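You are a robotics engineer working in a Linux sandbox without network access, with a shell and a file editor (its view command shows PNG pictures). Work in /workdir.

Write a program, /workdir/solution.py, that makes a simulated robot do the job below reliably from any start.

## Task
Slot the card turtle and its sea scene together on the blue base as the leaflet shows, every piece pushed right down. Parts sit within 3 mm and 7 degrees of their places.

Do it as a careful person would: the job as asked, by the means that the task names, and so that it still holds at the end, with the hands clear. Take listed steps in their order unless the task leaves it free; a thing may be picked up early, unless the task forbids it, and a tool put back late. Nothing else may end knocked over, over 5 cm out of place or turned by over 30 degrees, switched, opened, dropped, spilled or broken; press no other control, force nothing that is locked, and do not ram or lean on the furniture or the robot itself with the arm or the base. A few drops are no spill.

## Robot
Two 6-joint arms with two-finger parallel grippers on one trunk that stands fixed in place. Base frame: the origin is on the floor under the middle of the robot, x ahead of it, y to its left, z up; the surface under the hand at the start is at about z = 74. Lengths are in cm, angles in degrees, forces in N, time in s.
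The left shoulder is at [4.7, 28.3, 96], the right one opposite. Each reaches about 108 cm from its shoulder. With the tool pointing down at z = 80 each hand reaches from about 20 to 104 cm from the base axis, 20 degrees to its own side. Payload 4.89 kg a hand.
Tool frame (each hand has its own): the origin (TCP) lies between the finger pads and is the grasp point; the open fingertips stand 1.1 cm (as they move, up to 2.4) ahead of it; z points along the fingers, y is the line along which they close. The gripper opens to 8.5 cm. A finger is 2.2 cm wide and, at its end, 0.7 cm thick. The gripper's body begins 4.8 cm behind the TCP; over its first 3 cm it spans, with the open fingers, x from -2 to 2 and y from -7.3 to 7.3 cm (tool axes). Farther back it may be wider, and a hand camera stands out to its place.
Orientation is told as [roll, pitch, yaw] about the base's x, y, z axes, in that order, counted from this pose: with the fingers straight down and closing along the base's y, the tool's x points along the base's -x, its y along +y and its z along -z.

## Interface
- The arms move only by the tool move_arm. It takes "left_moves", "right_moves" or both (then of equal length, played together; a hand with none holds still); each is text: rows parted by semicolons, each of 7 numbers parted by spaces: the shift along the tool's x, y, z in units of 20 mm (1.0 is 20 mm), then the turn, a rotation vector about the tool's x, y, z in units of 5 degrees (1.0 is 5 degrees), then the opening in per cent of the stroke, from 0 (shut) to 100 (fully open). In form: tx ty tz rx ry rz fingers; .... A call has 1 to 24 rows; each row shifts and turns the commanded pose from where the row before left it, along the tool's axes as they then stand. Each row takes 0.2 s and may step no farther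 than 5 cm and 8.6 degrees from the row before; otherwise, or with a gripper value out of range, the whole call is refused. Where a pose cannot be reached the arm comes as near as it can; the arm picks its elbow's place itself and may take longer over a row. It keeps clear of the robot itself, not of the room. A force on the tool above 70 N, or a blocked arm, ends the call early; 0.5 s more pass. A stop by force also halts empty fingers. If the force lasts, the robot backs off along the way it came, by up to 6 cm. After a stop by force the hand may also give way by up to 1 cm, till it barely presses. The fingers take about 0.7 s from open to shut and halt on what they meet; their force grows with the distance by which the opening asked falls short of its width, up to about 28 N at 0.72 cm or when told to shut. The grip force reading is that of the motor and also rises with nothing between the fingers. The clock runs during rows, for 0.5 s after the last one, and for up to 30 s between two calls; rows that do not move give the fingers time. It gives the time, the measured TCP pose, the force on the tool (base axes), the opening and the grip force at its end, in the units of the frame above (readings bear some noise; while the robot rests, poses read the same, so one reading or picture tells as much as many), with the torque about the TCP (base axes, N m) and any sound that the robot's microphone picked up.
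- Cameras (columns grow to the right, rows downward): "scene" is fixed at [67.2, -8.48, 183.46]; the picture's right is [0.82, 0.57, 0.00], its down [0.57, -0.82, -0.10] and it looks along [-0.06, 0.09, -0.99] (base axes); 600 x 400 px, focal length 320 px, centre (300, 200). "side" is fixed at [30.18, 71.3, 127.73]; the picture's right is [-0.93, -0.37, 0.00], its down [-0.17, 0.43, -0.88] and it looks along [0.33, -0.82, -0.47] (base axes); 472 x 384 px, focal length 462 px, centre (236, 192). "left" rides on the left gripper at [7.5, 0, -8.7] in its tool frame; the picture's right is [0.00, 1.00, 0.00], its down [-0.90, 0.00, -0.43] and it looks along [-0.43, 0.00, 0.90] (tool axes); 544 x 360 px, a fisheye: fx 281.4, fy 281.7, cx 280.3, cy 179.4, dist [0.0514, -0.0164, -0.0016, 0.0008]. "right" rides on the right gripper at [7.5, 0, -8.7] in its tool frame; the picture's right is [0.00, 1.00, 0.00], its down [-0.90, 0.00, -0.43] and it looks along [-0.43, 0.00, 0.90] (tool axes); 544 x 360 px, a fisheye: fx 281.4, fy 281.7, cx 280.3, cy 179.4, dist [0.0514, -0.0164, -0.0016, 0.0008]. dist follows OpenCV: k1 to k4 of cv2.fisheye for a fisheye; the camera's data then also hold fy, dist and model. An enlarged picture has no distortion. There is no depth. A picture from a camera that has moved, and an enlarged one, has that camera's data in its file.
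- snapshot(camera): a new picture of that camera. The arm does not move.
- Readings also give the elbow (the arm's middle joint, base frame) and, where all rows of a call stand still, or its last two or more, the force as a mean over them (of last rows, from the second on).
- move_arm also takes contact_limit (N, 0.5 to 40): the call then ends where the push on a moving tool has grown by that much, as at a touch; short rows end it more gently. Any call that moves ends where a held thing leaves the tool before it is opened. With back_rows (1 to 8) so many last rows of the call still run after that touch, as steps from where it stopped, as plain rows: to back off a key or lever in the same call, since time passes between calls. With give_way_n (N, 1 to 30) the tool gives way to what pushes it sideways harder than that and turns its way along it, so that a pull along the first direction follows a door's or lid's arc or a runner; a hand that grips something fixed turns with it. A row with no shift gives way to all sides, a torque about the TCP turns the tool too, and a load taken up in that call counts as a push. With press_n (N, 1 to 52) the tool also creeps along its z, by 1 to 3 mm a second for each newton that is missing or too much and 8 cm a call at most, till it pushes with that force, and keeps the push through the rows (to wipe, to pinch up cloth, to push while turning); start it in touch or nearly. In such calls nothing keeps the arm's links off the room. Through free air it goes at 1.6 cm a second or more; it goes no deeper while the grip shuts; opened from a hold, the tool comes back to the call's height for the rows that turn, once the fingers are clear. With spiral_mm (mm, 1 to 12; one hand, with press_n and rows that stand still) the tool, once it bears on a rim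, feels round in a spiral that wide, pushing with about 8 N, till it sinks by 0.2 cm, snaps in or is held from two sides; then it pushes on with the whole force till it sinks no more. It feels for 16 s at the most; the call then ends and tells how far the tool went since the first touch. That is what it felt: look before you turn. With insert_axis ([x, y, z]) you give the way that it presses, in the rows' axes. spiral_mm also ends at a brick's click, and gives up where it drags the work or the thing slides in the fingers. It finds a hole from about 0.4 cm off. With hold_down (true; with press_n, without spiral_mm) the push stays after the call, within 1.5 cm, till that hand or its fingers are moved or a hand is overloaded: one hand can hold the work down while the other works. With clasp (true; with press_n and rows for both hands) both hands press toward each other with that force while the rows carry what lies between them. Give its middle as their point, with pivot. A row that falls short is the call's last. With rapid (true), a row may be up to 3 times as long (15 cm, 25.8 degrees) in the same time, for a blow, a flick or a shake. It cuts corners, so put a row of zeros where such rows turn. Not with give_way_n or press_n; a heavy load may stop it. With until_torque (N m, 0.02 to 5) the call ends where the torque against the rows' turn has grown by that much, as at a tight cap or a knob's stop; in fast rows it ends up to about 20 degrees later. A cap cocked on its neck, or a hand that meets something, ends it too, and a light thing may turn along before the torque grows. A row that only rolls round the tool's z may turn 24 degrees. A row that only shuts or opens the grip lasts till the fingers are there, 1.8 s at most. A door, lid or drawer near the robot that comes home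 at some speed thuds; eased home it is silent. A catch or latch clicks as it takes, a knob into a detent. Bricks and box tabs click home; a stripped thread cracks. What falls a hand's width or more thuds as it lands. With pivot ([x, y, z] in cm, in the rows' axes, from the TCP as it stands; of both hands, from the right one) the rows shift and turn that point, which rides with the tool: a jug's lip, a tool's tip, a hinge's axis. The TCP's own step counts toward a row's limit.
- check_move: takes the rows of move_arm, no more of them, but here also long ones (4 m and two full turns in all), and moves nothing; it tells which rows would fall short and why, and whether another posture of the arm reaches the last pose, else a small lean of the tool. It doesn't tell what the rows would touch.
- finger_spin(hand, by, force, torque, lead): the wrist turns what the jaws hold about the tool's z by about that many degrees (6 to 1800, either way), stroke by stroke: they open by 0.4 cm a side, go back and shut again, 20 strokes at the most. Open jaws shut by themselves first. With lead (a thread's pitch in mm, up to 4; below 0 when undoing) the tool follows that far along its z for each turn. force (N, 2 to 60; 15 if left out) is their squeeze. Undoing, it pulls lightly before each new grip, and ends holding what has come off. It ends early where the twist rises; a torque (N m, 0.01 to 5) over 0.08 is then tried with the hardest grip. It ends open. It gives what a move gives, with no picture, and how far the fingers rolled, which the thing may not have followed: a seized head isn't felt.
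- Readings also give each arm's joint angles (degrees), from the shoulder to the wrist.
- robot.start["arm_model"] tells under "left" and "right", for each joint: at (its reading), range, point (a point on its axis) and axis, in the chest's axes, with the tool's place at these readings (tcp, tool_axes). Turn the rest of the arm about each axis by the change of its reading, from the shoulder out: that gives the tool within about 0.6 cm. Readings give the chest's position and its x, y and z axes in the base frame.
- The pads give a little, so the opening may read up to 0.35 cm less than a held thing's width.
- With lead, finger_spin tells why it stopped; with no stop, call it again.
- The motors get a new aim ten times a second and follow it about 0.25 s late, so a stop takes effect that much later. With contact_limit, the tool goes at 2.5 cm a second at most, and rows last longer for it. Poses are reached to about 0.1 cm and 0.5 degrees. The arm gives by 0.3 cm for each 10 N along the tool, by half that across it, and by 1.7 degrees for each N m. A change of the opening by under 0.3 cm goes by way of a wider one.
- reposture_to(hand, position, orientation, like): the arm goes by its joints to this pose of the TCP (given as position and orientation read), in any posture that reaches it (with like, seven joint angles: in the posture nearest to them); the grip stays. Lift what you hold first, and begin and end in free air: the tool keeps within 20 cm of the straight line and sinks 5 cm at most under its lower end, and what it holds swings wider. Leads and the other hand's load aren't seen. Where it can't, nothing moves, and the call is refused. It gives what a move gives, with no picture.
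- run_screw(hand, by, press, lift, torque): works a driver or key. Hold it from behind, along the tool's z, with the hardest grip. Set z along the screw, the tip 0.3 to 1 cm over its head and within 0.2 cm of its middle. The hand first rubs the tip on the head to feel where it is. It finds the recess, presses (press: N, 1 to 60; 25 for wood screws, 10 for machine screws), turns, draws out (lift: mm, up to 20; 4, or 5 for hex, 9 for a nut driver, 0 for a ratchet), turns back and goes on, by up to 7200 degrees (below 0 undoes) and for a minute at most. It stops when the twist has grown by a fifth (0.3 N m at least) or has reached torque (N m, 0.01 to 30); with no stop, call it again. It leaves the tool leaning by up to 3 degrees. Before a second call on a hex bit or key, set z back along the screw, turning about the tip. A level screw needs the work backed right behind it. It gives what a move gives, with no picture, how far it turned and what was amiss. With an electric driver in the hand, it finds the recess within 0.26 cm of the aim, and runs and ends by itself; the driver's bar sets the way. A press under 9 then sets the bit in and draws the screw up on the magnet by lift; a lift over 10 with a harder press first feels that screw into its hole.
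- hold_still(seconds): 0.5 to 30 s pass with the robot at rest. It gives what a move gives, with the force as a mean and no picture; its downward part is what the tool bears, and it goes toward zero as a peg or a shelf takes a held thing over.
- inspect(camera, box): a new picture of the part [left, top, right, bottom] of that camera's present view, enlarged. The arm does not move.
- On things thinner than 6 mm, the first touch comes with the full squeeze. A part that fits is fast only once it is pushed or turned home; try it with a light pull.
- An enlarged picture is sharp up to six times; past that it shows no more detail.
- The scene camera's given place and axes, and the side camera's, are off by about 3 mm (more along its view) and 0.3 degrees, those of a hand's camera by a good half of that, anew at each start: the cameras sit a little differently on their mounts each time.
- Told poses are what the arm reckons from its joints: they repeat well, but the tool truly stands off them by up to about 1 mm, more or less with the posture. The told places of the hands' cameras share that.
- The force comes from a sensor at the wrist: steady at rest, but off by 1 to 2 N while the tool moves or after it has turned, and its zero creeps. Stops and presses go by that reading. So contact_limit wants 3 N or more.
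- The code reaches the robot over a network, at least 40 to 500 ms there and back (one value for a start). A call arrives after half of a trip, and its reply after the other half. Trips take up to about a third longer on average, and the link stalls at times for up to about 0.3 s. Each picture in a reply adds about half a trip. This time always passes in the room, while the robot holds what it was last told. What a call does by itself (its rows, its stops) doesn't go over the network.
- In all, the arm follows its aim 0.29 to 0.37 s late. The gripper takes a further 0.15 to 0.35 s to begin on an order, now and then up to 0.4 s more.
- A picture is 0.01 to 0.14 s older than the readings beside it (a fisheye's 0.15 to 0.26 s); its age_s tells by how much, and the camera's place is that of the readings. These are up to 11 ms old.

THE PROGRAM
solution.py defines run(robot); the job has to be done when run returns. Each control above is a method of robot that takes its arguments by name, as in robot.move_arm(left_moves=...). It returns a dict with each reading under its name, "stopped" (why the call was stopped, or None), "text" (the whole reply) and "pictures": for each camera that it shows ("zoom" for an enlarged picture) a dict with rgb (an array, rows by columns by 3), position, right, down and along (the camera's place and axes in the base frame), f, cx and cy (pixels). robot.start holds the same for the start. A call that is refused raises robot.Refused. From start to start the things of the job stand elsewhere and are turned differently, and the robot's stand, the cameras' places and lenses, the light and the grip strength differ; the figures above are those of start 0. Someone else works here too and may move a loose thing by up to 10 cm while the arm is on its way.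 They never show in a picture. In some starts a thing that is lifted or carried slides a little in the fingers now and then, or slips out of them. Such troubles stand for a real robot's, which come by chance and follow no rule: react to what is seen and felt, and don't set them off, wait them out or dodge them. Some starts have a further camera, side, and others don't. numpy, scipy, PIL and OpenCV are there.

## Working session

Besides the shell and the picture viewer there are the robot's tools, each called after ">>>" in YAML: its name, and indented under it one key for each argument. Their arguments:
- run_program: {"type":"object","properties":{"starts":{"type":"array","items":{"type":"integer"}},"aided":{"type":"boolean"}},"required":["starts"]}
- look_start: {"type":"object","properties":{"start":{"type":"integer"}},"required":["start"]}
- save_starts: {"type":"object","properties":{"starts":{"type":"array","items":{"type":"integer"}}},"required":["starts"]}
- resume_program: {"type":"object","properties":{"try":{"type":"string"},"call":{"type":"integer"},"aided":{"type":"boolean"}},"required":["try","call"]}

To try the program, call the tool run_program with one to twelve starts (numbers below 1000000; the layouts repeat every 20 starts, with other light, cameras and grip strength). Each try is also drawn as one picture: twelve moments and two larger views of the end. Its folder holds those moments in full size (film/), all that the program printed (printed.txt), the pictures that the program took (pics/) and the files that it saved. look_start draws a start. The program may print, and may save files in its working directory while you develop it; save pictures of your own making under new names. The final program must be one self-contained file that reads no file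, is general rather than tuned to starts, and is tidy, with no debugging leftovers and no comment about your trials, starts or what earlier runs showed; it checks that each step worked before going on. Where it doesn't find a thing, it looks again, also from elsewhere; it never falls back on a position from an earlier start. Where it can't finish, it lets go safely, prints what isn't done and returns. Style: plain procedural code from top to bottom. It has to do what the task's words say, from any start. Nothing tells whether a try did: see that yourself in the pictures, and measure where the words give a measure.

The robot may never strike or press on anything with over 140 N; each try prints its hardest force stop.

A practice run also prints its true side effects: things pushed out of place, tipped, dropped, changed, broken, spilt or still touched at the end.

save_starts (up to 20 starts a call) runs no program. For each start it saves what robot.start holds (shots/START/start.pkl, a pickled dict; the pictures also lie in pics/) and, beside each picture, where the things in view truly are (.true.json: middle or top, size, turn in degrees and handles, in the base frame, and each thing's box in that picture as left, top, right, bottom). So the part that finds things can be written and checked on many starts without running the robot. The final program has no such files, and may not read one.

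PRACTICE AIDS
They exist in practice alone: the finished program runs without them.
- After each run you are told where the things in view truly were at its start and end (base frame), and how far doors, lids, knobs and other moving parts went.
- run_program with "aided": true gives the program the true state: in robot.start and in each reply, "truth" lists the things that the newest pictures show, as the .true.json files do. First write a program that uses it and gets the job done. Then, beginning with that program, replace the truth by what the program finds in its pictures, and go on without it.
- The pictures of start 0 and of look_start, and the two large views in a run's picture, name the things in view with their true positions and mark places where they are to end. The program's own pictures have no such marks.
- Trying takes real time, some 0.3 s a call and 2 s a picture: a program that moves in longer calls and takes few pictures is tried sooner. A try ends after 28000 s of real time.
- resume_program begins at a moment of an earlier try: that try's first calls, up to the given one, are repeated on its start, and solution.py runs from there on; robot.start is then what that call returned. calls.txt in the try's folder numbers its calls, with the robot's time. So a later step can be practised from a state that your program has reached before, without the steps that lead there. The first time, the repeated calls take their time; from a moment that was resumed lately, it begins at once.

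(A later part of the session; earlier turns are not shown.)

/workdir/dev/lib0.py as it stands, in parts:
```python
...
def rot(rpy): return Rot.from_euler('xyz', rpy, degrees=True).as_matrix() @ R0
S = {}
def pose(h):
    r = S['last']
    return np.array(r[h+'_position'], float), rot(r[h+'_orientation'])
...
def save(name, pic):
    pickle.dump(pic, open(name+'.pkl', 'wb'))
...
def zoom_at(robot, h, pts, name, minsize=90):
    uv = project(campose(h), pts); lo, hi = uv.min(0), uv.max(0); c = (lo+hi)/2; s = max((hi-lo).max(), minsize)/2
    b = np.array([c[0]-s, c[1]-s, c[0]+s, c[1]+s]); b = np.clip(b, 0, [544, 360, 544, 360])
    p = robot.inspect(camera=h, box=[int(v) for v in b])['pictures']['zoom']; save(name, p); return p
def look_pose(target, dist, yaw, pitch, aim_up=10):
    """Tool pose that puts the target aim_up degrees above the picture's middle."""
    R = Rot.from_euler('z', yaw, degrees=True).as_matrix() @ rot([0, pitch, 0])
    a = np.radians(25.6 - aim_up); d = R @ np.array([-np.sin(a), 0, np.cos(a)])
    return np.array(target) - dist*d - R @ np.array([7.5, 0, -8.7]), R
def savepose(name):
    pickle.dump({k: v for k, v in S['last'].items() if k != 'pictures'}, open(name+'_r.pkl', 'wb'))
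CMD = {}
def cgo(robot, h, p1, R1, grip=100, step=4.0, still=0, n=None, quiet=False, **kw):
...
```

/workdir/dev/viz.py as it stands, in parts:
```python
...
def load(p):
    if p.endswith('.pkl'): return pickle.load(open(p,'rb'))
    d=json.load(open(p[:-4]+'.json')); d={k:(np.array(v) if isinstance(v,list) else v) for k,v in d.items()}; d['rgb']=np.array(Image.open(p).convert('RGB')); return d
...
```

>>> run_program:
  starts: [0]

```text
start 0: the program ran to its end; ended at 78 s after 48 calls; force stops 1, the hardest at 82 N; side effects: none; picture: runs/008_start0/film.png
truly, at the start (base frame, cm): long shell rib middle [75.6, 24.9, 79.2], turned -90.0 degrees; short shell rib middle [64.0, 24.7, 78.9], turned -90.0 degrees; short shell rib middle [64.0, -40.7, 78.9], turned -90.0 degrees; large shell arch middle [69.8, 24.7, 78.7], turned -90.0 degrees; medium shell arch middle [58.2, 25.3, 78.5], turned -90.0 degrees; medium shell arch middle [58.2, -40.3, 78.5], turned -90.0 degrees; small shell arch middle [52.4, 24.3, 78.0], turned -90.0 degrees; small shell arch middle [52.4, -39.9, 78.0], turned -90.0 degrees; turtle head middle [69.8, 13.7, 78.9], turned -90.0 degrees; turtle tail middle [52.4, -31.3, 77.4], turned -90.0 degrees; large flipper middle [58.2, 14.0, 77.6], turned -90.0 degrees; large flipper middle [69.8, -33.5, 77.6], turned -90.0 degrees; small flipper middle [52.4, 15.3, 77.2], turned -90.0 degrees; small flipper middle [58.2, -30.0, 77.2], turned -90.0 degrees; seaweed frond middle [75.6, 11.7, 80.7], turned -90.0 degrees; seaweed frond middle [75.6, -30.3, 80.7], turned -90.0 degrees
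truly, at the end (base frame, cm): long shell rib middle [64.0, -8.0, 79.2], turned -90.0 degrees; short shell rib middle [61.0, -8.0, 78.9], turned -90.0 degrees; short shell rib middle [64.0, -40.7, 78.9], turned -90.0 degrees; large shell arch middle [69.8, 24.7, 78.7], turned -90.0 degrees; medium shell arch middle [58.2, 25.3, 78.5], turned -90.0 degrees; medium shell arch middle [58.2, -40.3, 78.5], turned -90.0 degrees; small shell arch middle [52.4, 24.3, 78.0], turned -90.0 degrees; small shell arch middle [52.4, -39.9, 78.0], turned -90.0 degrees; turtle head middle [69.8, 13.7, 78.9], turned -90.0 degrees; turtle tail middle [52.4, -31.3, 77.4], turned -90.0 degrees; large flipper middle [58.2, 14.0, 77.6], turned -90.0 degrees; large flipper middle [69.8, -33.5, 77.6], turned -90.0 degrees; small flipper middle [52.4, 15.3, 77.2], turned -90.0 degrees; small flipper middle [58.2, -30.0, 77.2], turned -90.0 degrees; seaweed frond middle [75.6, 11.7, 80.7], turned -90.0 degrees; seaweed frond middle [75.6, -30.3, 80.7], turned -90.0 degrees
0 t 34.8
l cmd [64.  -8.  82.7] err [0.02 0.01 0.28] [ 0.1 -0.2  0.2] F [-0.2, 0.4, 4.7] [0.01, 0.05, 0.0] op 0.29 22.9 t 36.5
l cmd [64. -8. 83.] err [ 0.02  0.   -0.02] [ 0.1 -0.2  0.2] F [0.0, 0.1, -0.3] [-0.02, 0.0, 0.0] op 1.27 0.1 t 38.8
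l cmd [64. -8. 97.] err [ 0.01 -0.05  0.05] [ 0.1 -0.2  0.2] F [-0.1, 0.0, -0.9] [0.0, -0.02, -0.03] op 1.27 0.1 t 40.6
l cmd [64.  24.7 82.3] err [ 0.    0.03 -0.  ] [ 0.1 -0.1  0.2] F [0.3, -0.1, -0.4] [0.02, 0.04, 0.01] op 2.59 0.0 t 47.1
l cmd [64.  24.7 82.3] err [ 0.    0.04 -0.03] [ 0.1 -0.1  0.2] F [0.0, -0.1, -0.2] [0.01, 0.01, -0.01] op 0.29 23.4 t 49.4
l cmd [64.  24.7 82.6] err [-0.01  0.02 -0.04] [ 0.1 -0.1  0.2] F [-0.1, 0.0, -0.2] [0.0, 0.0, -0.01] op 0.29 23.0 t 51.1
l cmd [64.  24.7 83.1] err [-0.01  0.   -0.03] [ 0.1 -0.1  0.2] F [0.1, 0.1, -0.1] [-0.01, 0.02, -0.02] op 0.29 23.3 t 52.7
l cmd [64.  24.7 97. ] err [-0.02 -0.03  0.03] [ 0.1 -0.1  0.2] F [0.0, 0.0, -0.3] [0.01, 0.01, -0.01] op 0.29 23.2 t 54.5
l cmd [61.  -8.  84.3] err [0.06 0.08 0.01] [ 0.1 -0.2  0.2] F [-0.1, 0.1, 0.4] [-0.02, -0.02, 0.0] op 0.29 22.8 t 59.3
l cmd [61.  -8.  83.4] err [ 0.07  0.06 -0.02] [ 0.1 -0.1  0.2] F [-0.1, 0.0, -0.2] [0.0, 0.0, 0.01] op 0.29 23.5 t 62.8
l cmd [61.  -8.  83.2] err [ 0.08  0.08 -0.04] [ 0.1 -0.1  0.2] F [0.0, 0.3, 0.1] [-0.04, -0.01, 0.0] op 0.29 23.1 t 64.4
l cmd [61. -8. 83.] err [0.07 0.06 0.11] [ 0.  -0.1  0.2] F [-0.9, 0.2, 2.9] [0.02, 0.05, -0.01] op 0.29 23.0 t 66.0
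l cmd [61.  -8.  82.8] err [ 0.04  0.04 -0.  ] [ 0.1 -0.1  0.2] F [-0.8, -0.1, -0.3] [0.03, 0.02, 0.0] op 0.29 23.8 t 67.6
l cmd [61.  -8.  82.6] err [0.06 0.   0.04] [0.1 0.  0.1] F [-1.5, 0.0, 0.5] [0.02, 0.12, -0.02] op 0.29 22.9 t 69.2
l cmd [61.  -8.  82.4] err [ 0.02 -0.03  0.01] [ 0.1 -0.1  0.2] F [-0.6, 0.1, 0.0] [0.02, 0.06, -0.01] op 0.29 23.9 t 70.8
l cmd [61.  -8.  82.2] err [ 0.04 -0.01  0.07] [ 0.1 -0.1  0.2] F [-0.6, 0.1, 1.8] [-0.01, 0.03, -0.03] op 0.29 23.1 t 72.4
l cmd [61. -8. 82.] err [ 0.04 -0.01  0.27] [ 0.1 -0.1  0.2] F [-1.0, 0.6, 6.9] [0.07, 0.09, -0.01] op 0.29 23.1 t 74.1
l cmd [61.  -8.  82.3] err [ 0.04 -0.01 -0.04] [ 0.1 -0.1  0.2] F [0.1, -0.1, -0.2] [0.01, 0.02, 0.0] op 1.27 0.0 t 76.2
STOP stopped in row 4 (left hand): the force on the tool passed its limit at 82 N (the readings are from after the stop) (hand on the other arm); the commanded pose is now the measured one
l cmd [61. -8. 97.] err [ 0.32  0.3  -4.54] [ 1.96 -4.68  1.32] F [0.2, 1.2, -3.0] [-0.13, -0.12, -0.03] op 1.25 0.1 t 78.2
```

```bash
cd /workdir; head -22 runs/008_start0/printed.txt; python3 - <<'E'
import sys; sys.path.insert(0,'/workdir/dev')
from viz import *
Image.fromarray(np.vstack([np.hstack([cv2.resize(load(f'runs/008_start0/{n}{k}.pkl')['rgb'],(544,544)) for n in ('obs','ownz','obsd')]) for k in range(2)])).save('pics/a.png')
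E
```

```text
{'stopped': None, 'text': 'every row is in reach', 'every row is in reach': '', 'pictures': {}}
r cmd [ 56.07 -12.58  95.81] err [ 0.   -0.03  0.04] [ 0.05  0.26 -0.1 ] F [-2.3, -0.7, -1.1] [0.08, -0.37, -0.03] op 8.52 0.0 t 2.4
l cmd [75.6 24.9 83. ] err [ 0.04 -0.01  0.04] [ 0.1 -0.1  0.2] F [-1.3, 3.4, 0.1] [-0.49, -0.15, 0.03] op 2.59 0.1 t 9.7
l cmd [75.6 24.9 83. ] err [ 0.02  0.   -0.04] [0.1 0.  0.2] F [-2.5, 3.2, -0.1] [-0.45, -0.16, 0.02] op 0.29 23.5 t 11.8
l cmd [75.6 24.9 83.3] err [ 0.03  0.01 -0.05] [ 0.1 -0.1  0.2] F [-0.3, 0.0, -0.8] [0.0, 0.03, -0.02] op 0.29 23.1 t 13.5
l cmd [75.6 24.9 83.8] err [ 0.01  0.01 -0.04] [ 0.1 -0.1  0.2] F [-0.5, -0.4, -0.2] [0.05, -0.02, -0.01] op 0.29 23.2 t 15.2
l cmd [75.6 24.9 97. ] err [0.02 0.02 0.01] [ 0.1 -0.1  0.2] F [0.2, -0.2, -0.2] [0.04, 0.01, 0.0] op 0.29 23.6 t 17.0
l cmd [64. -8. 85.] err [0.   0.02 0.05] [ 0.1 -0.2  0.2] F [-0.1, -0.1, 0.2] [0.03, -0.01, 0.0] op 0.29 23.6 t 21.6
l cmd [64.  -8.  84.1] err [ 0.01 -0.01  0.03] [ 0.1 -0.1  0.2] F [0.2, -0.3, 0.2] [0.03, 0.03, 0.02] op 0.29 23.8 t 25.0
l cmd [64.  -8.  83.9] err [0.   0.01 0.01] [ 0.1 -0.1  0.2] F [-0.1, 0.2, -0.4] [-0.02, -0.02, 0.01] op 0.29 22.9 t 26.8
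l cmd [64.  -8.  83.7] err [-0.01 -0.01  0.  ] [ 0.1 -0.1  0.2] F [-0.2, -0.1, -0.1] [0.02, -0.02, 0.0] op 0.29 23.2 t 28.4
l cmd [64.  -8.  83.5] err [ 0.01  0.   -0.01] [ 0.1 -0.1  0.2] F [-0.3, -0.1, -0.3] [0.02, -0.04, 0.0] op 0.29 23.5 t 30.0
l cmd [64.  -8.  83.3] err [0. 0. 0.] [ 0.1 -0.1  0.2] F [0.2, 0.3, -0.3] [-0.05, 0.02, 0.0] op 0.29 23.3 t 31.6
l cmd [64.  -8.  83.1] err [ 0.    0.01 -0.01] [ 0.1 -0.1  0.2] F [-0.1, 0.1, 0.0] [-0.01, -0.02, 0.0] op 0.29 23.4 t 33.2
l cmd [64.  -8.  82.9] err [0.02 0.01 0.08] [ 0.1 -0.2  0.2] F [0.0, 0.2, 2.4] [0.0, 0.0, 0.0] op 0.29 23.0 t 34.8
l cmd [64.  -8.  82.7] err [0.02 0.01 0.28] [ 0.1 -0.2  0.2] F [-0.2, 0.4, 4.7] [0.01, 0.05, 0.0] op 0.29 22.9 t 36.5
l cmd [64. -8. 83.] err [ 0.02  0.   -0.02] [ 0.1 -0.2  0.2] F [0.0, 0.1, -0.3] [-0.02, 0.0, 0.0] op 1.27 0.1 t 38.8
l cmd [64. -8. 97.] err [ 0.01 -0.05  0.05] [ 0.1 -0.2  0.2] F [-0.1, 0.0, -0.9] [0.0, -0.02, -0.03] op 1.27 0.1 t 40.6
l cmd [64.  24.7 82.3] err [ 0.    0.03 -0.  ] [ 0.1 -0.1  0.2] F [0.3, -0.1, -0.4] [0.02, 0.04, 0.01] op 2.59 0.0 t 47.1
l cmd [64.  24.7 82.3] err [ 0.    0.04 -0.03] [ 0.1 -0.1  0.2] F [0.0, -0.1, -0.2] [0.01, 0.01, -0.01] op 0.29 23.4 t 49.4
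l cmd [64.  24.7 82.6] err [-0.01  0.02 -0.04] [ 0.1 -0.1  0.2] F [-0.1, 0.0, -0.2] [0.0, 0.0, -0.01] op 0.29 23.0 t 51.1
l cmd [64.  24.7 83.1] err [-0.01  0.   -0.03] [ 0.1 -0.1  0.2] F [0.1, 0.1, -0.1] [-0.01, 0.02, -0.02] op 0.29 23.3 t 52.7
```

View /workdir/pics/a.png

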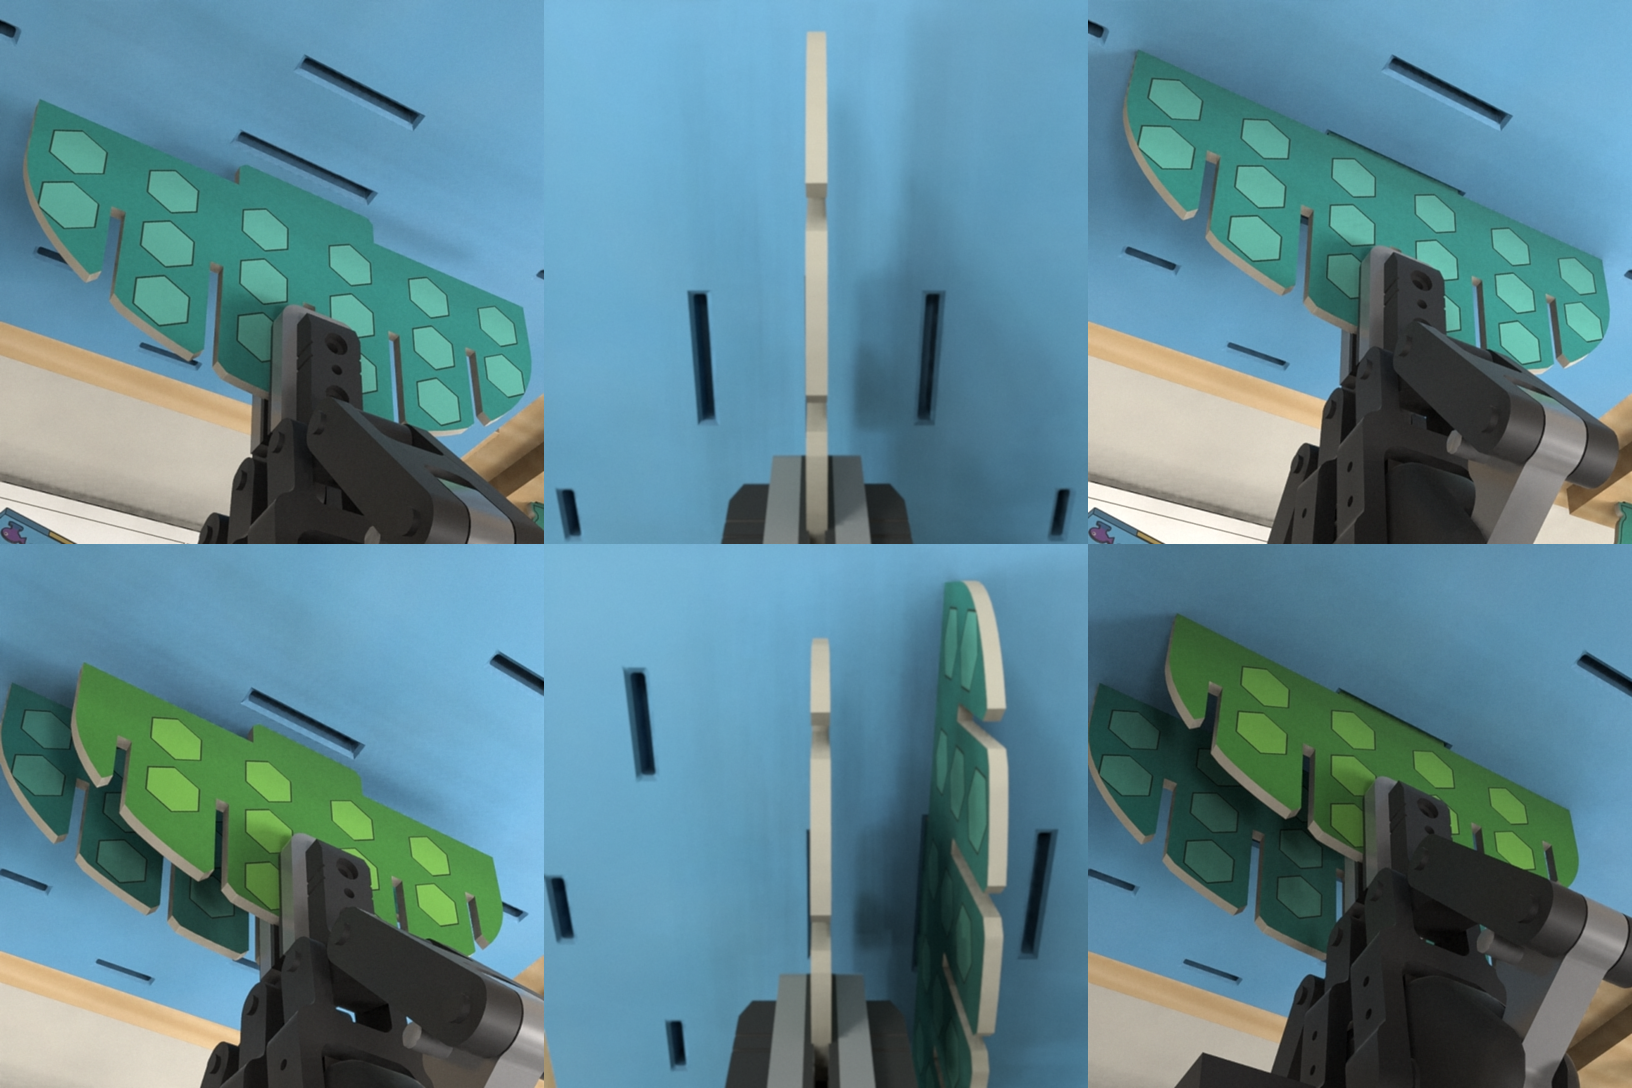

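```bash
cd /workdir; ls dev runs; cat dev/lib0.py | wc -l; ls runs/008_start0/film
```

```text
dev:
ba.py
e1.py
lib0.py
viz.py

runs:
002_start1
003_start0
004_start0
005_start0
006_start0
007_start0
008_start0
67
00_0s.png
01_8s.png
02_20s.png
03_25s.png
04_32s.png
05_37s.png
06_49s.png
07_55s.png
08_60s.png
09_66s.png
10_78s.png
11_78s.png
```

View /workdir/runs/008_start0/film.png

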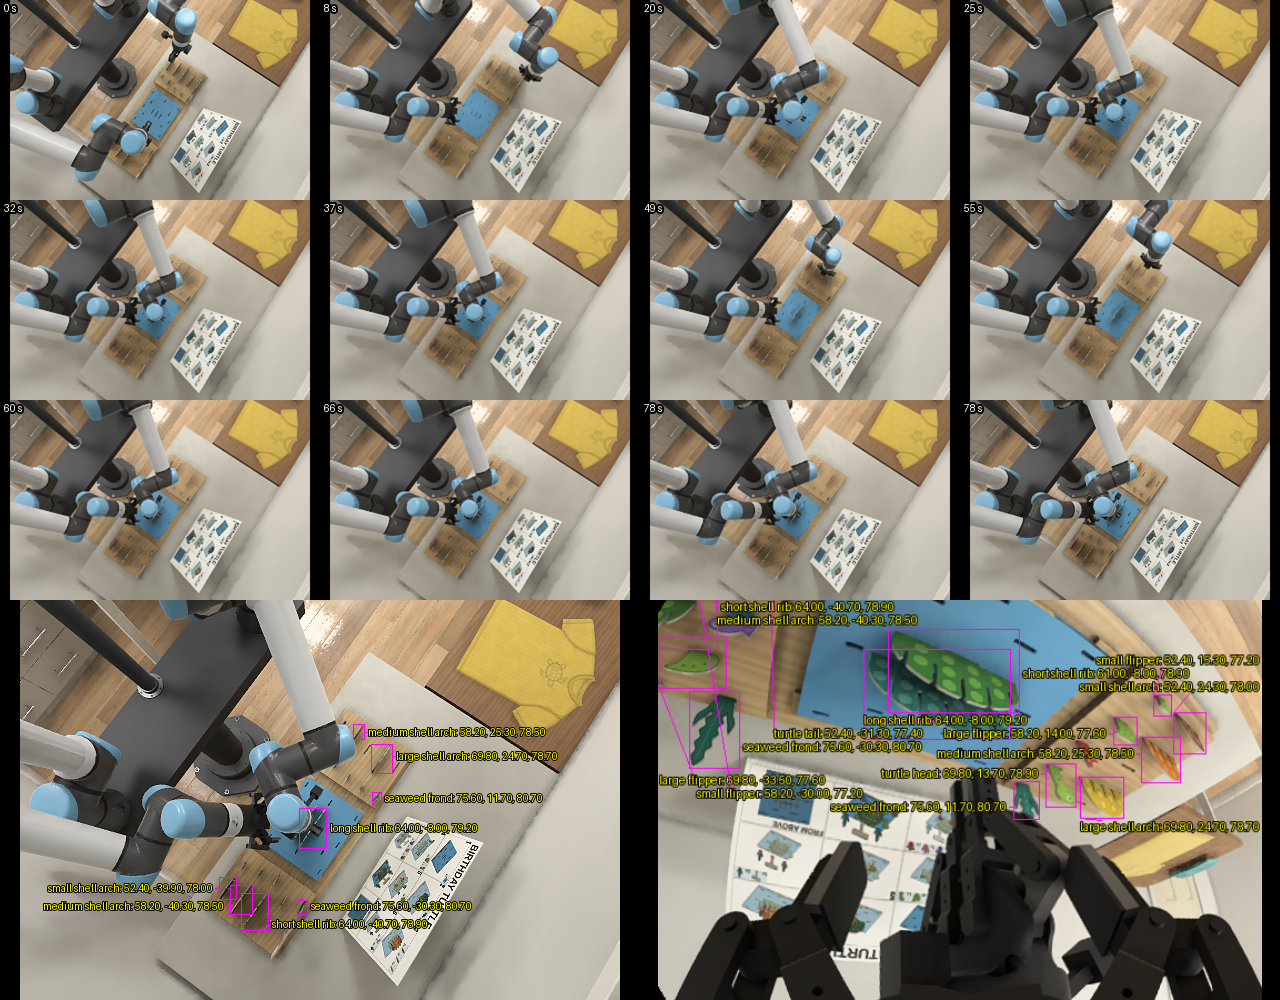

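```bash
cd /workdir; cat > dev/e2.py <<'E'
# name, hand, rack x, rack y of tab (rel. to base centre), place x, place y, tip height, grip offset (base y in rack), is arch
P = [('long', 'left', 11.6, 32.9, 0, 0, 4.6, 0), ('short', 'left', 0, 32.7, -3, 0, 3.9, 0), ('short', 'right', 0, -32.7, 3, 0, 3.9, 0),
     ('large', 'left', 5.8, 32.7, 0, 0, 5.0, 1.5), ('medium', 'left', -5.8, 33.3, 0, 2.7, 4.7, 1.5), ('medium', 'right', -5.8, -32.3, 0, -2.7, 4.7, -1.5),
     ('small', 'left', -11.6, 32.3, 0, 5.4, 3.5, 1.5), ('small', 'right', -11.6, -31.9, 0, -5.4, 3.5, -1.5),
     ('head', 'left', 5.8, 21.25, 0, 10.1, 4.2, 0.4), ('tail', 'right', -11.6, -23.0, 0, -9.6, 0.9, -0.2),
     ('lflip', 'left', -5.8, 22.5, 7.3, 4.6, 1.7, 0), ('sflip', 'right', -5.8, -21.85, 7.3, -5.0, 1.1, 0),
     ('lflip', 'right', 5.8, -25.1, -7.3, 4.6, 1.7, 0), ('sflip', 'left', -11.6, 23.4, -7.3, -5.0, 1.1, 0),
     ('sign', 'right', 11.6, -32.9, 10.1, 0, 9.0, 0), ('weed', 'left', 11.6, 19.7, 10.1, 10.8, 6.8, 0), ('weed', 'right', 11.6, -22.3, 10.1, -10.8, 6.8, 0),
     ('star', 'left', 0, 20.85, -10.1, 10.8, 1.9, 0), ('coral', 'right', 5.8, -33.3, -10.1, -0.4, 2.0, 0), ('fish', 'right', 0, -20.9, -10.1, -10.6, 1.9, 0)]
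def run(robot):
    S['last'] = S['start'] = robot.start; t0 = time.time()
    tr = [t for t in robot.start['truth'] if t['name'] == 'long shell rib'][0]['centre']
    c = np.array([tr[0]-11.6, tr[1]-32.9, 76.3]); log = {}
    for k, (nm, h, rx, ry, px, py, tip, off) in enumerate(P):
        o = 'right' if h == 'left' else 'left'; sg = 1 if h == 'left' else -1; arch = abs(off) > 1
        R = rot([0, 0, -90*sg]); g = c+[rx, ry+off, tip+2.4]; Z = 92+tip
        if k == 0 or P[k-1][1] != h:
            cgo(robot, o, c+[-8, -sg*28, 24], rot([0, 0, sg*45]), quiet=True)
        cgo(robot, h, [g[0], g[1], 100], R, 22, quiet=True, step=4.9)
        cgo(robot, h, g, R, 22, quiet=True)
        r = cgo(robot, h, g, R, 0, still=2, quiet=True); op = r[h+'_opening']
        cgo(robot, h, g+[0, 0, 2], R, 0, quiet=True)
        cgo(robot, h, [g[0], g[1], Z], R, 0, quiet=True)
        q = c+[px, py+off, tip+2.4]; up = 3.5
        if arch: R = rot([0, 0, 0]); q = c+[-1.5, py, tip+2.4]; up = 8.5
        tgt = c+[px, py, up+tip/2]
        p_, R_ = look_pose(tgt, 40, sg*(75 if arch else 35), -17, -7); cgo(robot, o, p_, R_, quiet=True)
        cgo(robot, h, [q[0], q[1], Z], R, 0, quiet=True)
        r = cgo(robot, h, q+[0, 0, up], R, 0, quiet=True); savepose('h%02d' % k)
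        w = {'long': 8.5, 'short': 7.5, 'large': 6.5, 'medium': 6.5, 'small': 5, 'sign': 6}.get(nm, 4); ax = np.array([1, 0, 0] if arch else [0, 1, 0]); b = c+[px, py, 0]
        zoom_at(robot, o, [b+ax*w+[0, 0, up-1.5], b-ax*w+[0, 0, up-1.5], b+ax*w+[0, 0, up+tip+2], b-ax*w+[0, 0, up+tip+2]], 'obs%02d' % k)
        zoom_at(robot, h, [b+ax*w+[0, 0, up], b-ax*w*0.3+[0, 0, up+tip], b+[0, 0, 0]] if False else [q+[0, 0, up]+R @ v for v in ([0, 0, 0], [w, 3, tip+2], [0, -3, tip+6])], 'own%02d' % k)
        r = cgo(robot, h, q+[0, 0, -0.4], R, 0, n=int((up+.4)/0.38), contact_limit=6, quiet=True)
        print(k, nm, op, r[h+'_opening'], 'end', np.round(pose(h)[0]-q, 2), r[h+'_wrist_force'], 't', r['t'], round(time.time()-t0))
        p = pose(h)[0]
        cgo(robot, h, p, R, 12, still=1, quiet=True)
        cgo(robot, h, [p[0], p[1], 100], R, 12, quiet=True)
        zoom_at(robot, o, [b+ax*w+[0, 0, -1], b-ax*w+[0, 0, -1], b+ax*w+[0, 0, tip+3], b-ax*w+[0, 0, tip+3]], 'set%02d' % k)
        if k == len(P)-1 or P[k+1][1] != h: cgo(robot, h, c+[-8, sg*28, 24], rot([0, 0, -sg*45]), quiet=True)
    p_, R_ = look_pose(c+[0, 0, 3], 35, 0, -15); cgo(robot, 'left', c+[-8, 35, 24], rot([0, 0, 0]), quiet=True); cgo(robot, 'right', p_, R_)
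    zoom_at(robot, 'right', [c+[a, b, 3] for a in (-12, 12) for b in (-13, 13)], 'fin0')
    p_, R_ = look_pose(c+[0, 0, 3], 35, 150, -5); cgo(robot, 'right', p_+[0,0,4], R_)
    zoom_at(robot, 'right', [c+[a, b, 3] for a in (-12, 12) for b in (-13, 13)], 'fin1')
E
cat dev/lib0.py dev/e2.py > solution.py
```

```text
(no output)
```

>>> run_program:
  starts: [0]
  aided: true

```text
start 0: the program ran to its end; ended at 574 s after 317 calls; force stops 0; side effects: none; picture: runs/009_start0/film.png
truly, at the start (base frame, cm): long shell rib middle [75.6, 24.9, 79.2], turned -90.0 degrees; short shell rib middle [64.0, 24.7, 78.9], turned -90.0 degrees; short shell rib middle [64.0, -40.7, 78.9], turned -90.0 degrees; large shell arch middle [69.8, 24.7, 78.7], turned -90.0 degrees; medium shell arch middle [58.2, 25.3, 78.5], turned -90.0 degrees; medium shell arch middle [58.2, -40.3, 78.5], turned -90.0 degrees; small shell arch middle [52.4, 24.3, 78.0], turned -90.0 degrees; small shell arch middle [52.4, -39.9, 78.0], turned -90.0 degrees; turtle head middle [69.8, 13.7, 78.9], turned -90.0 degrees; turtle tail middle [52.4, -31.3, 77.4], turned -90.0 degrees; large flipper middle [58.2, 14.0, 77.6], turned -90.0 degrees; large flipper middle [69.8, -33.5, 77.6], turned -90.0 degrees; small flipper middle [52.4, 15.3, 77.2], turned -90.0 degrees; small flipper middle [58.2, -30.0, 77.2], turned -90.0 degrees; seaweed frond middle [75.6, 11.7, 80.7], turned -90.0 degrees; seaweed frond middle [75.6, -30.3, 80.7], turned -90.0 degrees
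truly, at the end (base frame, cm): long shell rib middle [64.0, -8.0, 79.2], turned -89.0 degrees; short shell rib middle [61.0, -8.1, 78.9], turned -89.0 degrees; short shell rib middle [67.0, -8.0, 78.9], turned -89.0 degrees; large shell arch middle [64.0, -8.0, 79.7], turned 0.0 degrees; medium shell arch middle [64.0, -5.3, 79.5], turned 0.0 degrees; medium shell arch middle [64.1, -10.8, 79.5], turned -180.0 degrees; small shell arch middle [63.9, -2.6, 79.0], turned 0.0 degrees; small shell arch middle [64.1, -13.5, 79.0], turned -180.0 degrees; turtle head middle [64.0, 2.6, 78.9], turned -90.0 degrees; turtle tail middle [64.0, -17.7, 77.4], turned -90.0 degrees; large flipper middle [71.3, -3.6, 77.6], turned -90.0 degrees; large flipper middle [56.7, -3.6, 77.6], turned -90.0 degrees; small flipper middle [56.7, -13.1, 77.2], turned -90.0 degrees; small flipper middle [71.3, -13.1, 77.2], turned -90.0 degrees; seaweed frond middle [74.1, 2.8, 80.7], turned -90.0 degrees; seaweed frond middle [74.1, -18.8, 80.7], turned -90.0 degrees
along as the tool got
10 lflip 0.29 0.29 end [0.03 0.   0.96] [0.2, 1.0, 0.4] t 305.0 626
STOP stopped in row 9 (right hand): the force on the tool changed by as much as was asked; the commanded pose now lies on the row's line, as far along as the tool got
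11 sflip 0.29 0.29 end [-0.01 -0.04  0.85] [-0.7, -0.1, -0.1] t 334.7 660
STOP stopped in row 10 (right hand): the force on the tool changed by as much as was asked; the commanded pose now lies on the row's line, as far along as the tool got
12 lflip 0.29 0.29 end [0.01 0.14 0.72] [0.1, -0.2, -0.6] t 358.8 686
STOP stopped in row 10 (left hand): the force on the tool changed by as much as was asked; the commanded pose now lies on the row's line, as far along as the tool got
13 sflip 0.29 0.29 end [ 0.02  0.02 -0.03] [0.0, -0.5, 0.8] t 387.9 716
STOP stopped in row 10 (right hand): the force on the tool changed by as much as was asked; the commanded pose now lies on the row's line, as far along as the tool got
14 sign 0.29 0.29 end [-0.05 -0.22 -0.3 ] [1.1, -0.1, 1.0] t 417.6 746
STOP stopped in row 10 (left hand): the force on the tool changed by as much as was asked; the commanded pose now lies on the row's line, as far along as the tool got
15 weed 0.29 0.29 end [-0.01  0.06  0.02] [0.0, 0.1, 0.3] t 446.2 779
STOP stopped in row 10 (right hand): the force on the tool changed by as much as was asked; the commanded pose now lies on the row's line, as far along as the tool got
16 weed 0.29 0.29 end [0.03 0.01 0.09] [-0.1, 0.1, 0.7] t 473.7 813
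STOP stopped in row 10 (left hand): the force on the tool changed by as much as was asked; the commanded pose now lies on the row's line, as far along as the tool got
17 star 0.29 0.29 end [-0.02  0.01 -0.05] [-0.1, -0.1, 1.2] t 502.1 851
STOP stopped in row 10 (right hand): the force on the tool changed by as much as was asked; the commanded pose now lies on the row's line, as far along as the tool got
18 coral 0.29 0.29 end [-0.08 -0.01 -0.06] [0.8, 0.3, 0.7] t 532.1 912
STOP stopped in row 10 (right hand): the force on the tool changed by as much as was asked; the commanded pose now lies on the row's line, as far along as the tool got
19 fish 0.29 0.29 end [ 0.06  0.03 -0.01] [0.0, -0.2, 1.0] t 555.2 963
r cmd [ 55.68  -8.   102.96] err [-0.01  0.05 -0.05] [ 0.  -0.2  0. ] F [6.3, 0.1, 3.4] [0.05, 1.03, -0.02] op 8.52 0.1 t 567.9
r cmd [ 67.54 -10.04 108.05] err [ 0.01 -0.01  0.03] [ 0.09 -0.05 -0.01] F [-2.0, -0.4, -2.1] [0.04, -0.28, -0.02] op 8.52 0.1 t 573.3
```

```bash
cd /workdir; grep -v '^STOP' runs/009_start0/printed.txt | head -12; grep STOP runs/009_start0/printed.txt | cut -c1-90 | sed 's/row [0-9]*//' | sort | uniq -c; sed -n 1,34p runs/009_start0/calls.txt | tr '\n' ';'; python3 - <<'E'
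import sys; sys.path.insert(0,'/workdir/dev')
from viz import *
ks=[2,3,6,8,9,10,11,14,15,19]
Image.fromarray(np.vstack([np.hstack([cv2.resize(load(f'runs/009_start0/{n}{k:02d}.pkl')['rgb'][::-1,::-1].copy(),(330,330),interpolation=cv2.INTER_AREA) for k in kk]) for kk in (ks[:5],ks[5:]) for n in ('obs','own')])).save('pics/a.png')
Image.fromarray(np.hstack([load(f'runs/009_start0/fin{k}.pkl')['rgb'][::-1,::-1] for k in range(2)])).save('pics/b.png')
E
```

```text
0 long 0.29 0.29 end [ 0.07 -0.07  0.73] [-0.2, -0.1, -0.3] t 22.7 39
1 short 0.29 0.29 end [ 0.01  0.07 -0.08] [0.2, -0.3, 0.2] t 47.0 83
2 short 0.29 0.29 end [-0.16  0.07  0.88] [0.2, 0.1, 0.8] t 75.2 131
3 large 0.31 0.31 end [ 0.01 -0.01  4.19] [0.2, 0.6, 1.1] t 105.3 189
4 medium 0.31 0.31 end [ 0.   -0.08  3.63] [0.1, -0.1, -0.8] t 131.6 255
5 medium 0.31 0.29 end [0.06 0.05 1.05] [0.0, 0.5, 1.0] t 161.4 336
6 small 0.31 0.29 end [-0.06  0.05  0.95] [0.5, -0.1, 0.7] t 192.5 402
7 small 0.31 0.31 end [0.1  0.04 1.05] [0.3, 0.4, 1.0] t 222.4 474
8 head 0.31 0.29 end [-0.03 -0.03  0.54] [-0.2, 0.4, -0.1] t 249.6 533
9 tail 0.29 0.29 end [ 0.03 -0.    0.6 ] [-0.2, 0.3, 0.0] t 277.6 597
10 lflip 0.29 0.29 end [0.03 0.   0.96] [0.2, 1.0, 0.4] t 305.0 626
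11 sflip 0.29 0.29 end [-0.01 -0.04  0.85] [-0.7, -0.1, -0.1] t 334.7 660
     10 STOP stopped in  (left hand): the force on the tool changed by as much as was asked;
      8 STOP stopped in  (right hand): the force on the tool changed by as much as was asked
      2 STOP stopped in  (right hand): the force on the tool changed by as much as was asked;
1 2.0 s move_arm;2 5.4 s move_arm;3 7.4 s move_arm;4 9.5 s move_arm;5 10.8 s move_arm;6 12.3 s move_arm;7 14.3 s move_arm;8 17.2 s move_arm;9 18.8 s move_arm;10 19.2 s inspect;11 19.8 s inspect;12 22.7 s move_arm;13 24.9 s move_arm;14 26.7 s move_arm;15 27.1 s inspect;16 29.8 s move_arm;17 31.8 s move_arm;18 33.9 s move_arm;19 35.1 s move_arm;20 36.7 s move_arm;21 37.9 s move_arm;22 40.8 s move_arm;23 42.4 s move_arm;24 42.9 s inspect;25 43.5 s inspect;26 47.0 s move_arm;27 49.0 s move_arm;28 50.9 s move_arm;29 51.4 s inspect;30 54.1 s move_arm;31 55.3 s move_arm;32 58.0 s move_arm;33 59.9 s move_arm;34 61.9 s move_arm;
```

View /workdir/pics/a.png

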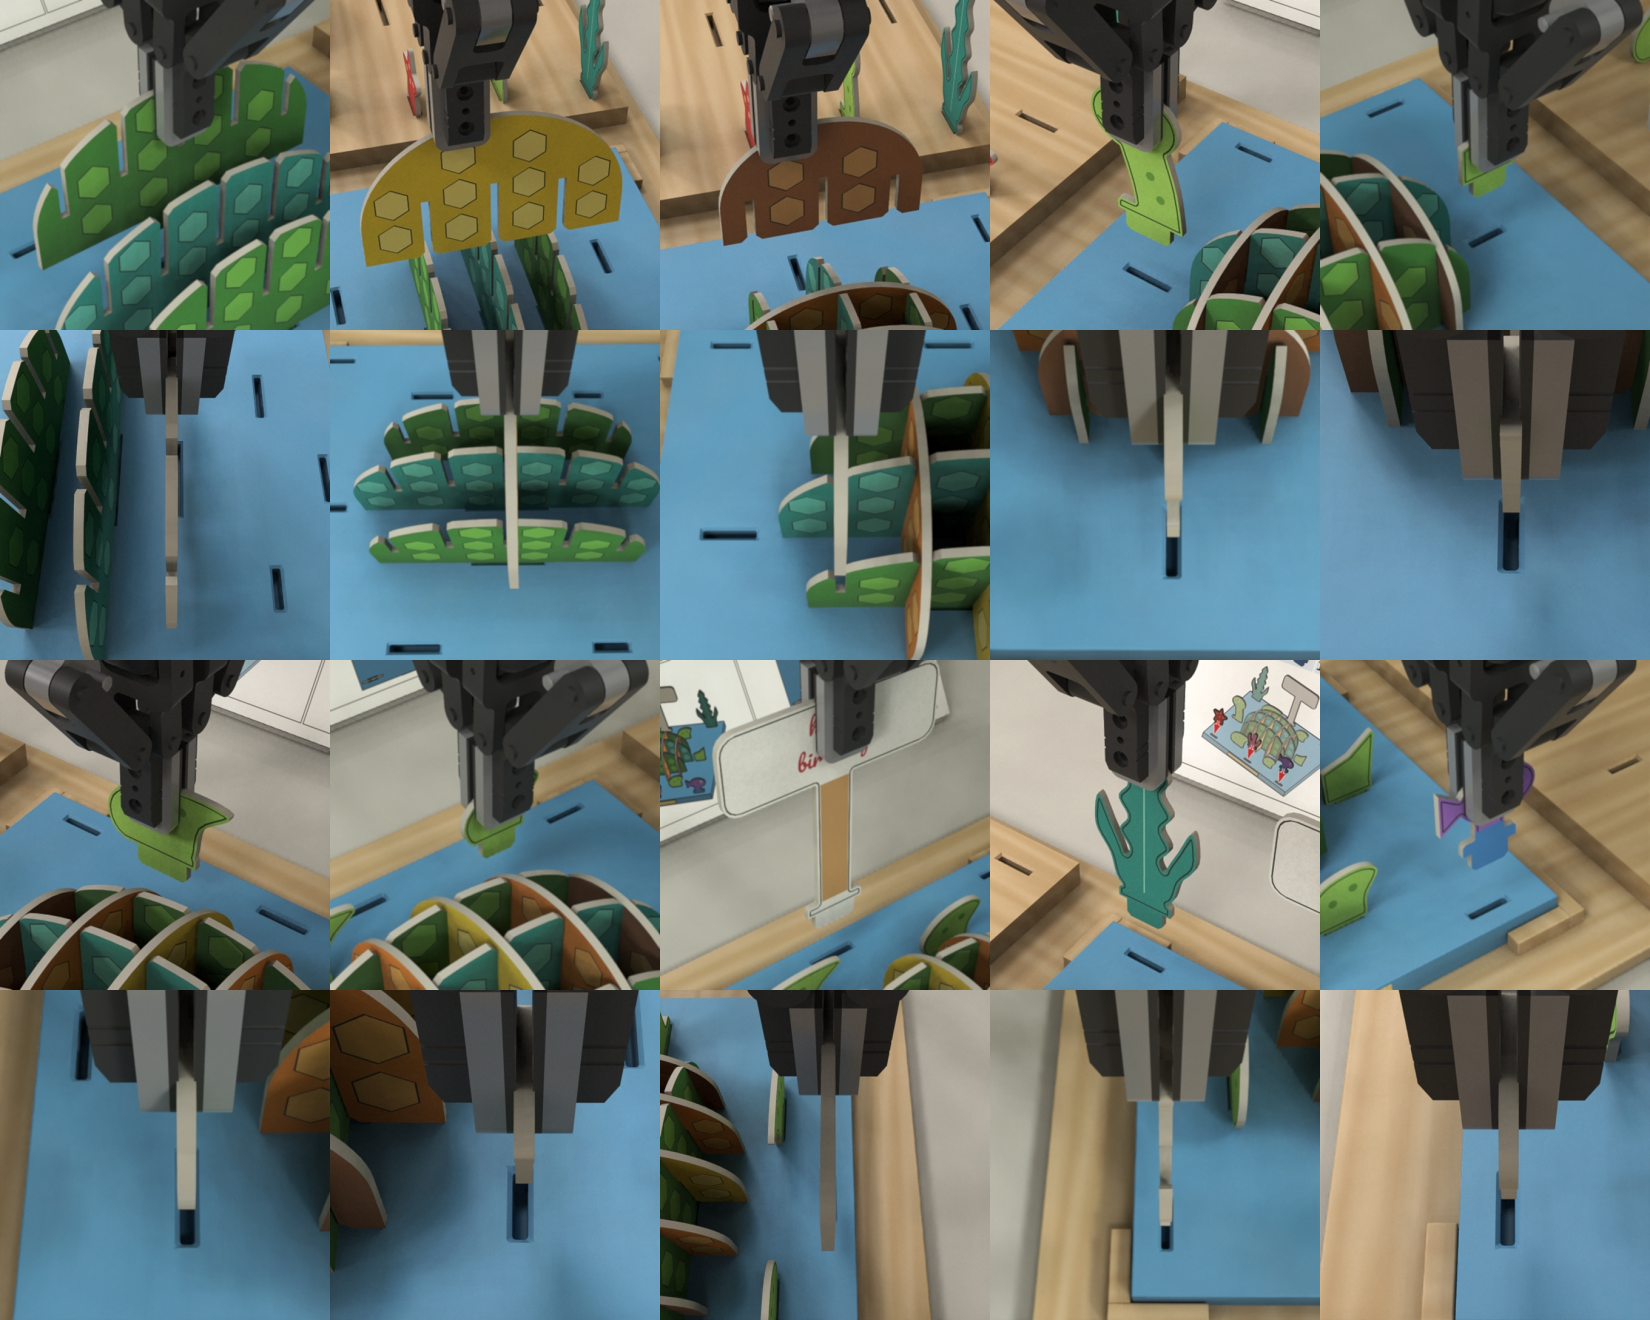

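View /workdir/pics/b.png

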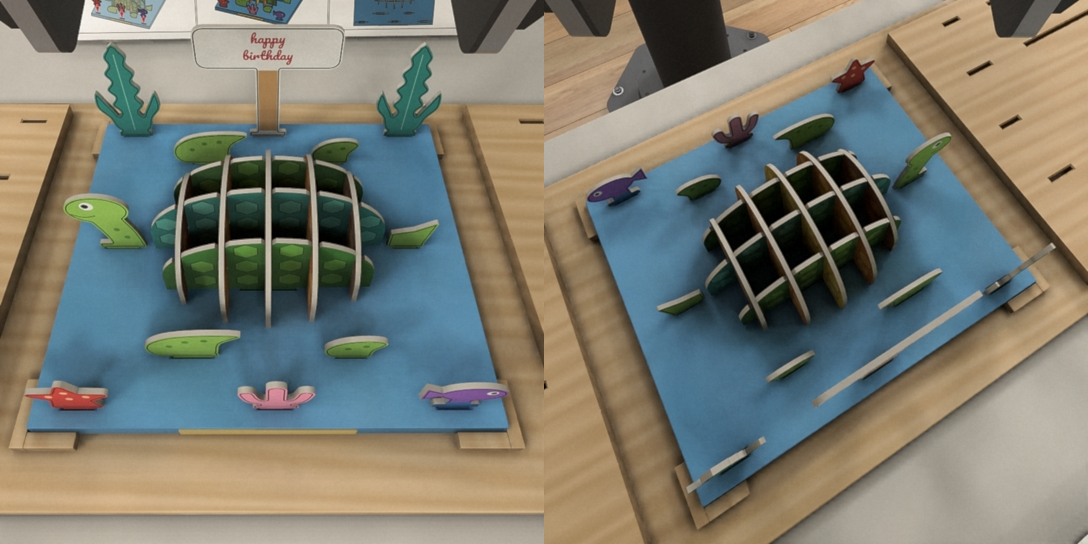

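```bash
cd /workdir; cat > dev/e3.py <<'E'
def run(robot):
    S['last'] = S['start'] = robot.start; t0 = time.time()
    tr = [t for t in robot.start['truth'] if t['name'] == 'long shell rib'][0]['centre']
    c = np.array([tr[0]-11.6, tr[1]-32.9, 76.3]); print('wall', t0)
    h = 'left'; R = rot([0, 0, -90]); tip = 4.2; g = c+[5.8, 21.25+0.4, tip+2.4]
    cgo(robot, 'right', c+[-8, -30, 26], rot([0, 0, 0]), quiet=True)
    cgo(robot, h, [g[0], g[1], 100], R, 22, quiet=True, step=4.9); cgo(robot, h, g, R, 22, quiet=True); cgo(robot, h, g, R, 0, quiet=True)
    cgo(robot, h, g+[0, 0, 4], R, 0, quiet=True)
    q = c+[0, 10.1+0.4, tip+2.4]; cgo(robot, h, q+[0, 0, 4], R, 0, quiet=True)
    still = lambda n: ';'.join(['0 0 0 0 0 0 0']*n)
    for off, kw, n in (([0, 0], dict(press_n=8), 1), ([0.12, 0], dict(press_n=8), 1), ([0.12, 0], dict(press_n=8, give_way_n=2), 3), ([-0.12, 0.15], dict(press_n=8, give_way_n=2), 10),
                       ([0.3, 0], dict(press_n=8, give_way_n=2), 3), ([0.3, 0], dict(press_n=8, spiral_mm=4), 1), ([0, 0], dict(press_n=8, spiral_mm=4), 1)):
        cgo(robot, h, q+[*off, 1.4], R, 0, quiet=True); ta = S['last']['t']; e0 = pose(h)[0]-q
        r = S['last'] = robot.move_arm(left_moves=still(n), **kw)
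        print(off, kw, n, np.round(e0, 2), '->', np.round(pose(h)[0]-q, 2), r[h+'_orientation'], r[h+'_wrist_force'], round(r['t']-ta, 1), r['stopped'], [l for l in r['text'].split('\n') if ':' not in l or not l.startswith(('left', 'right', 'chest', 't:'))])
        p = pose(h)[0]; r = S['last'] = robot.move_arm(left_moves='0 0 -1 0 0 0 0'); print('   after 2 up', np.round(pose(h)[0]-p, 2)); CMD[h] = pose(h)
    print('wall', time.time())
E
cat dev/lib0.py dev/e3.py > solution.py
```

```text
(no output)
```

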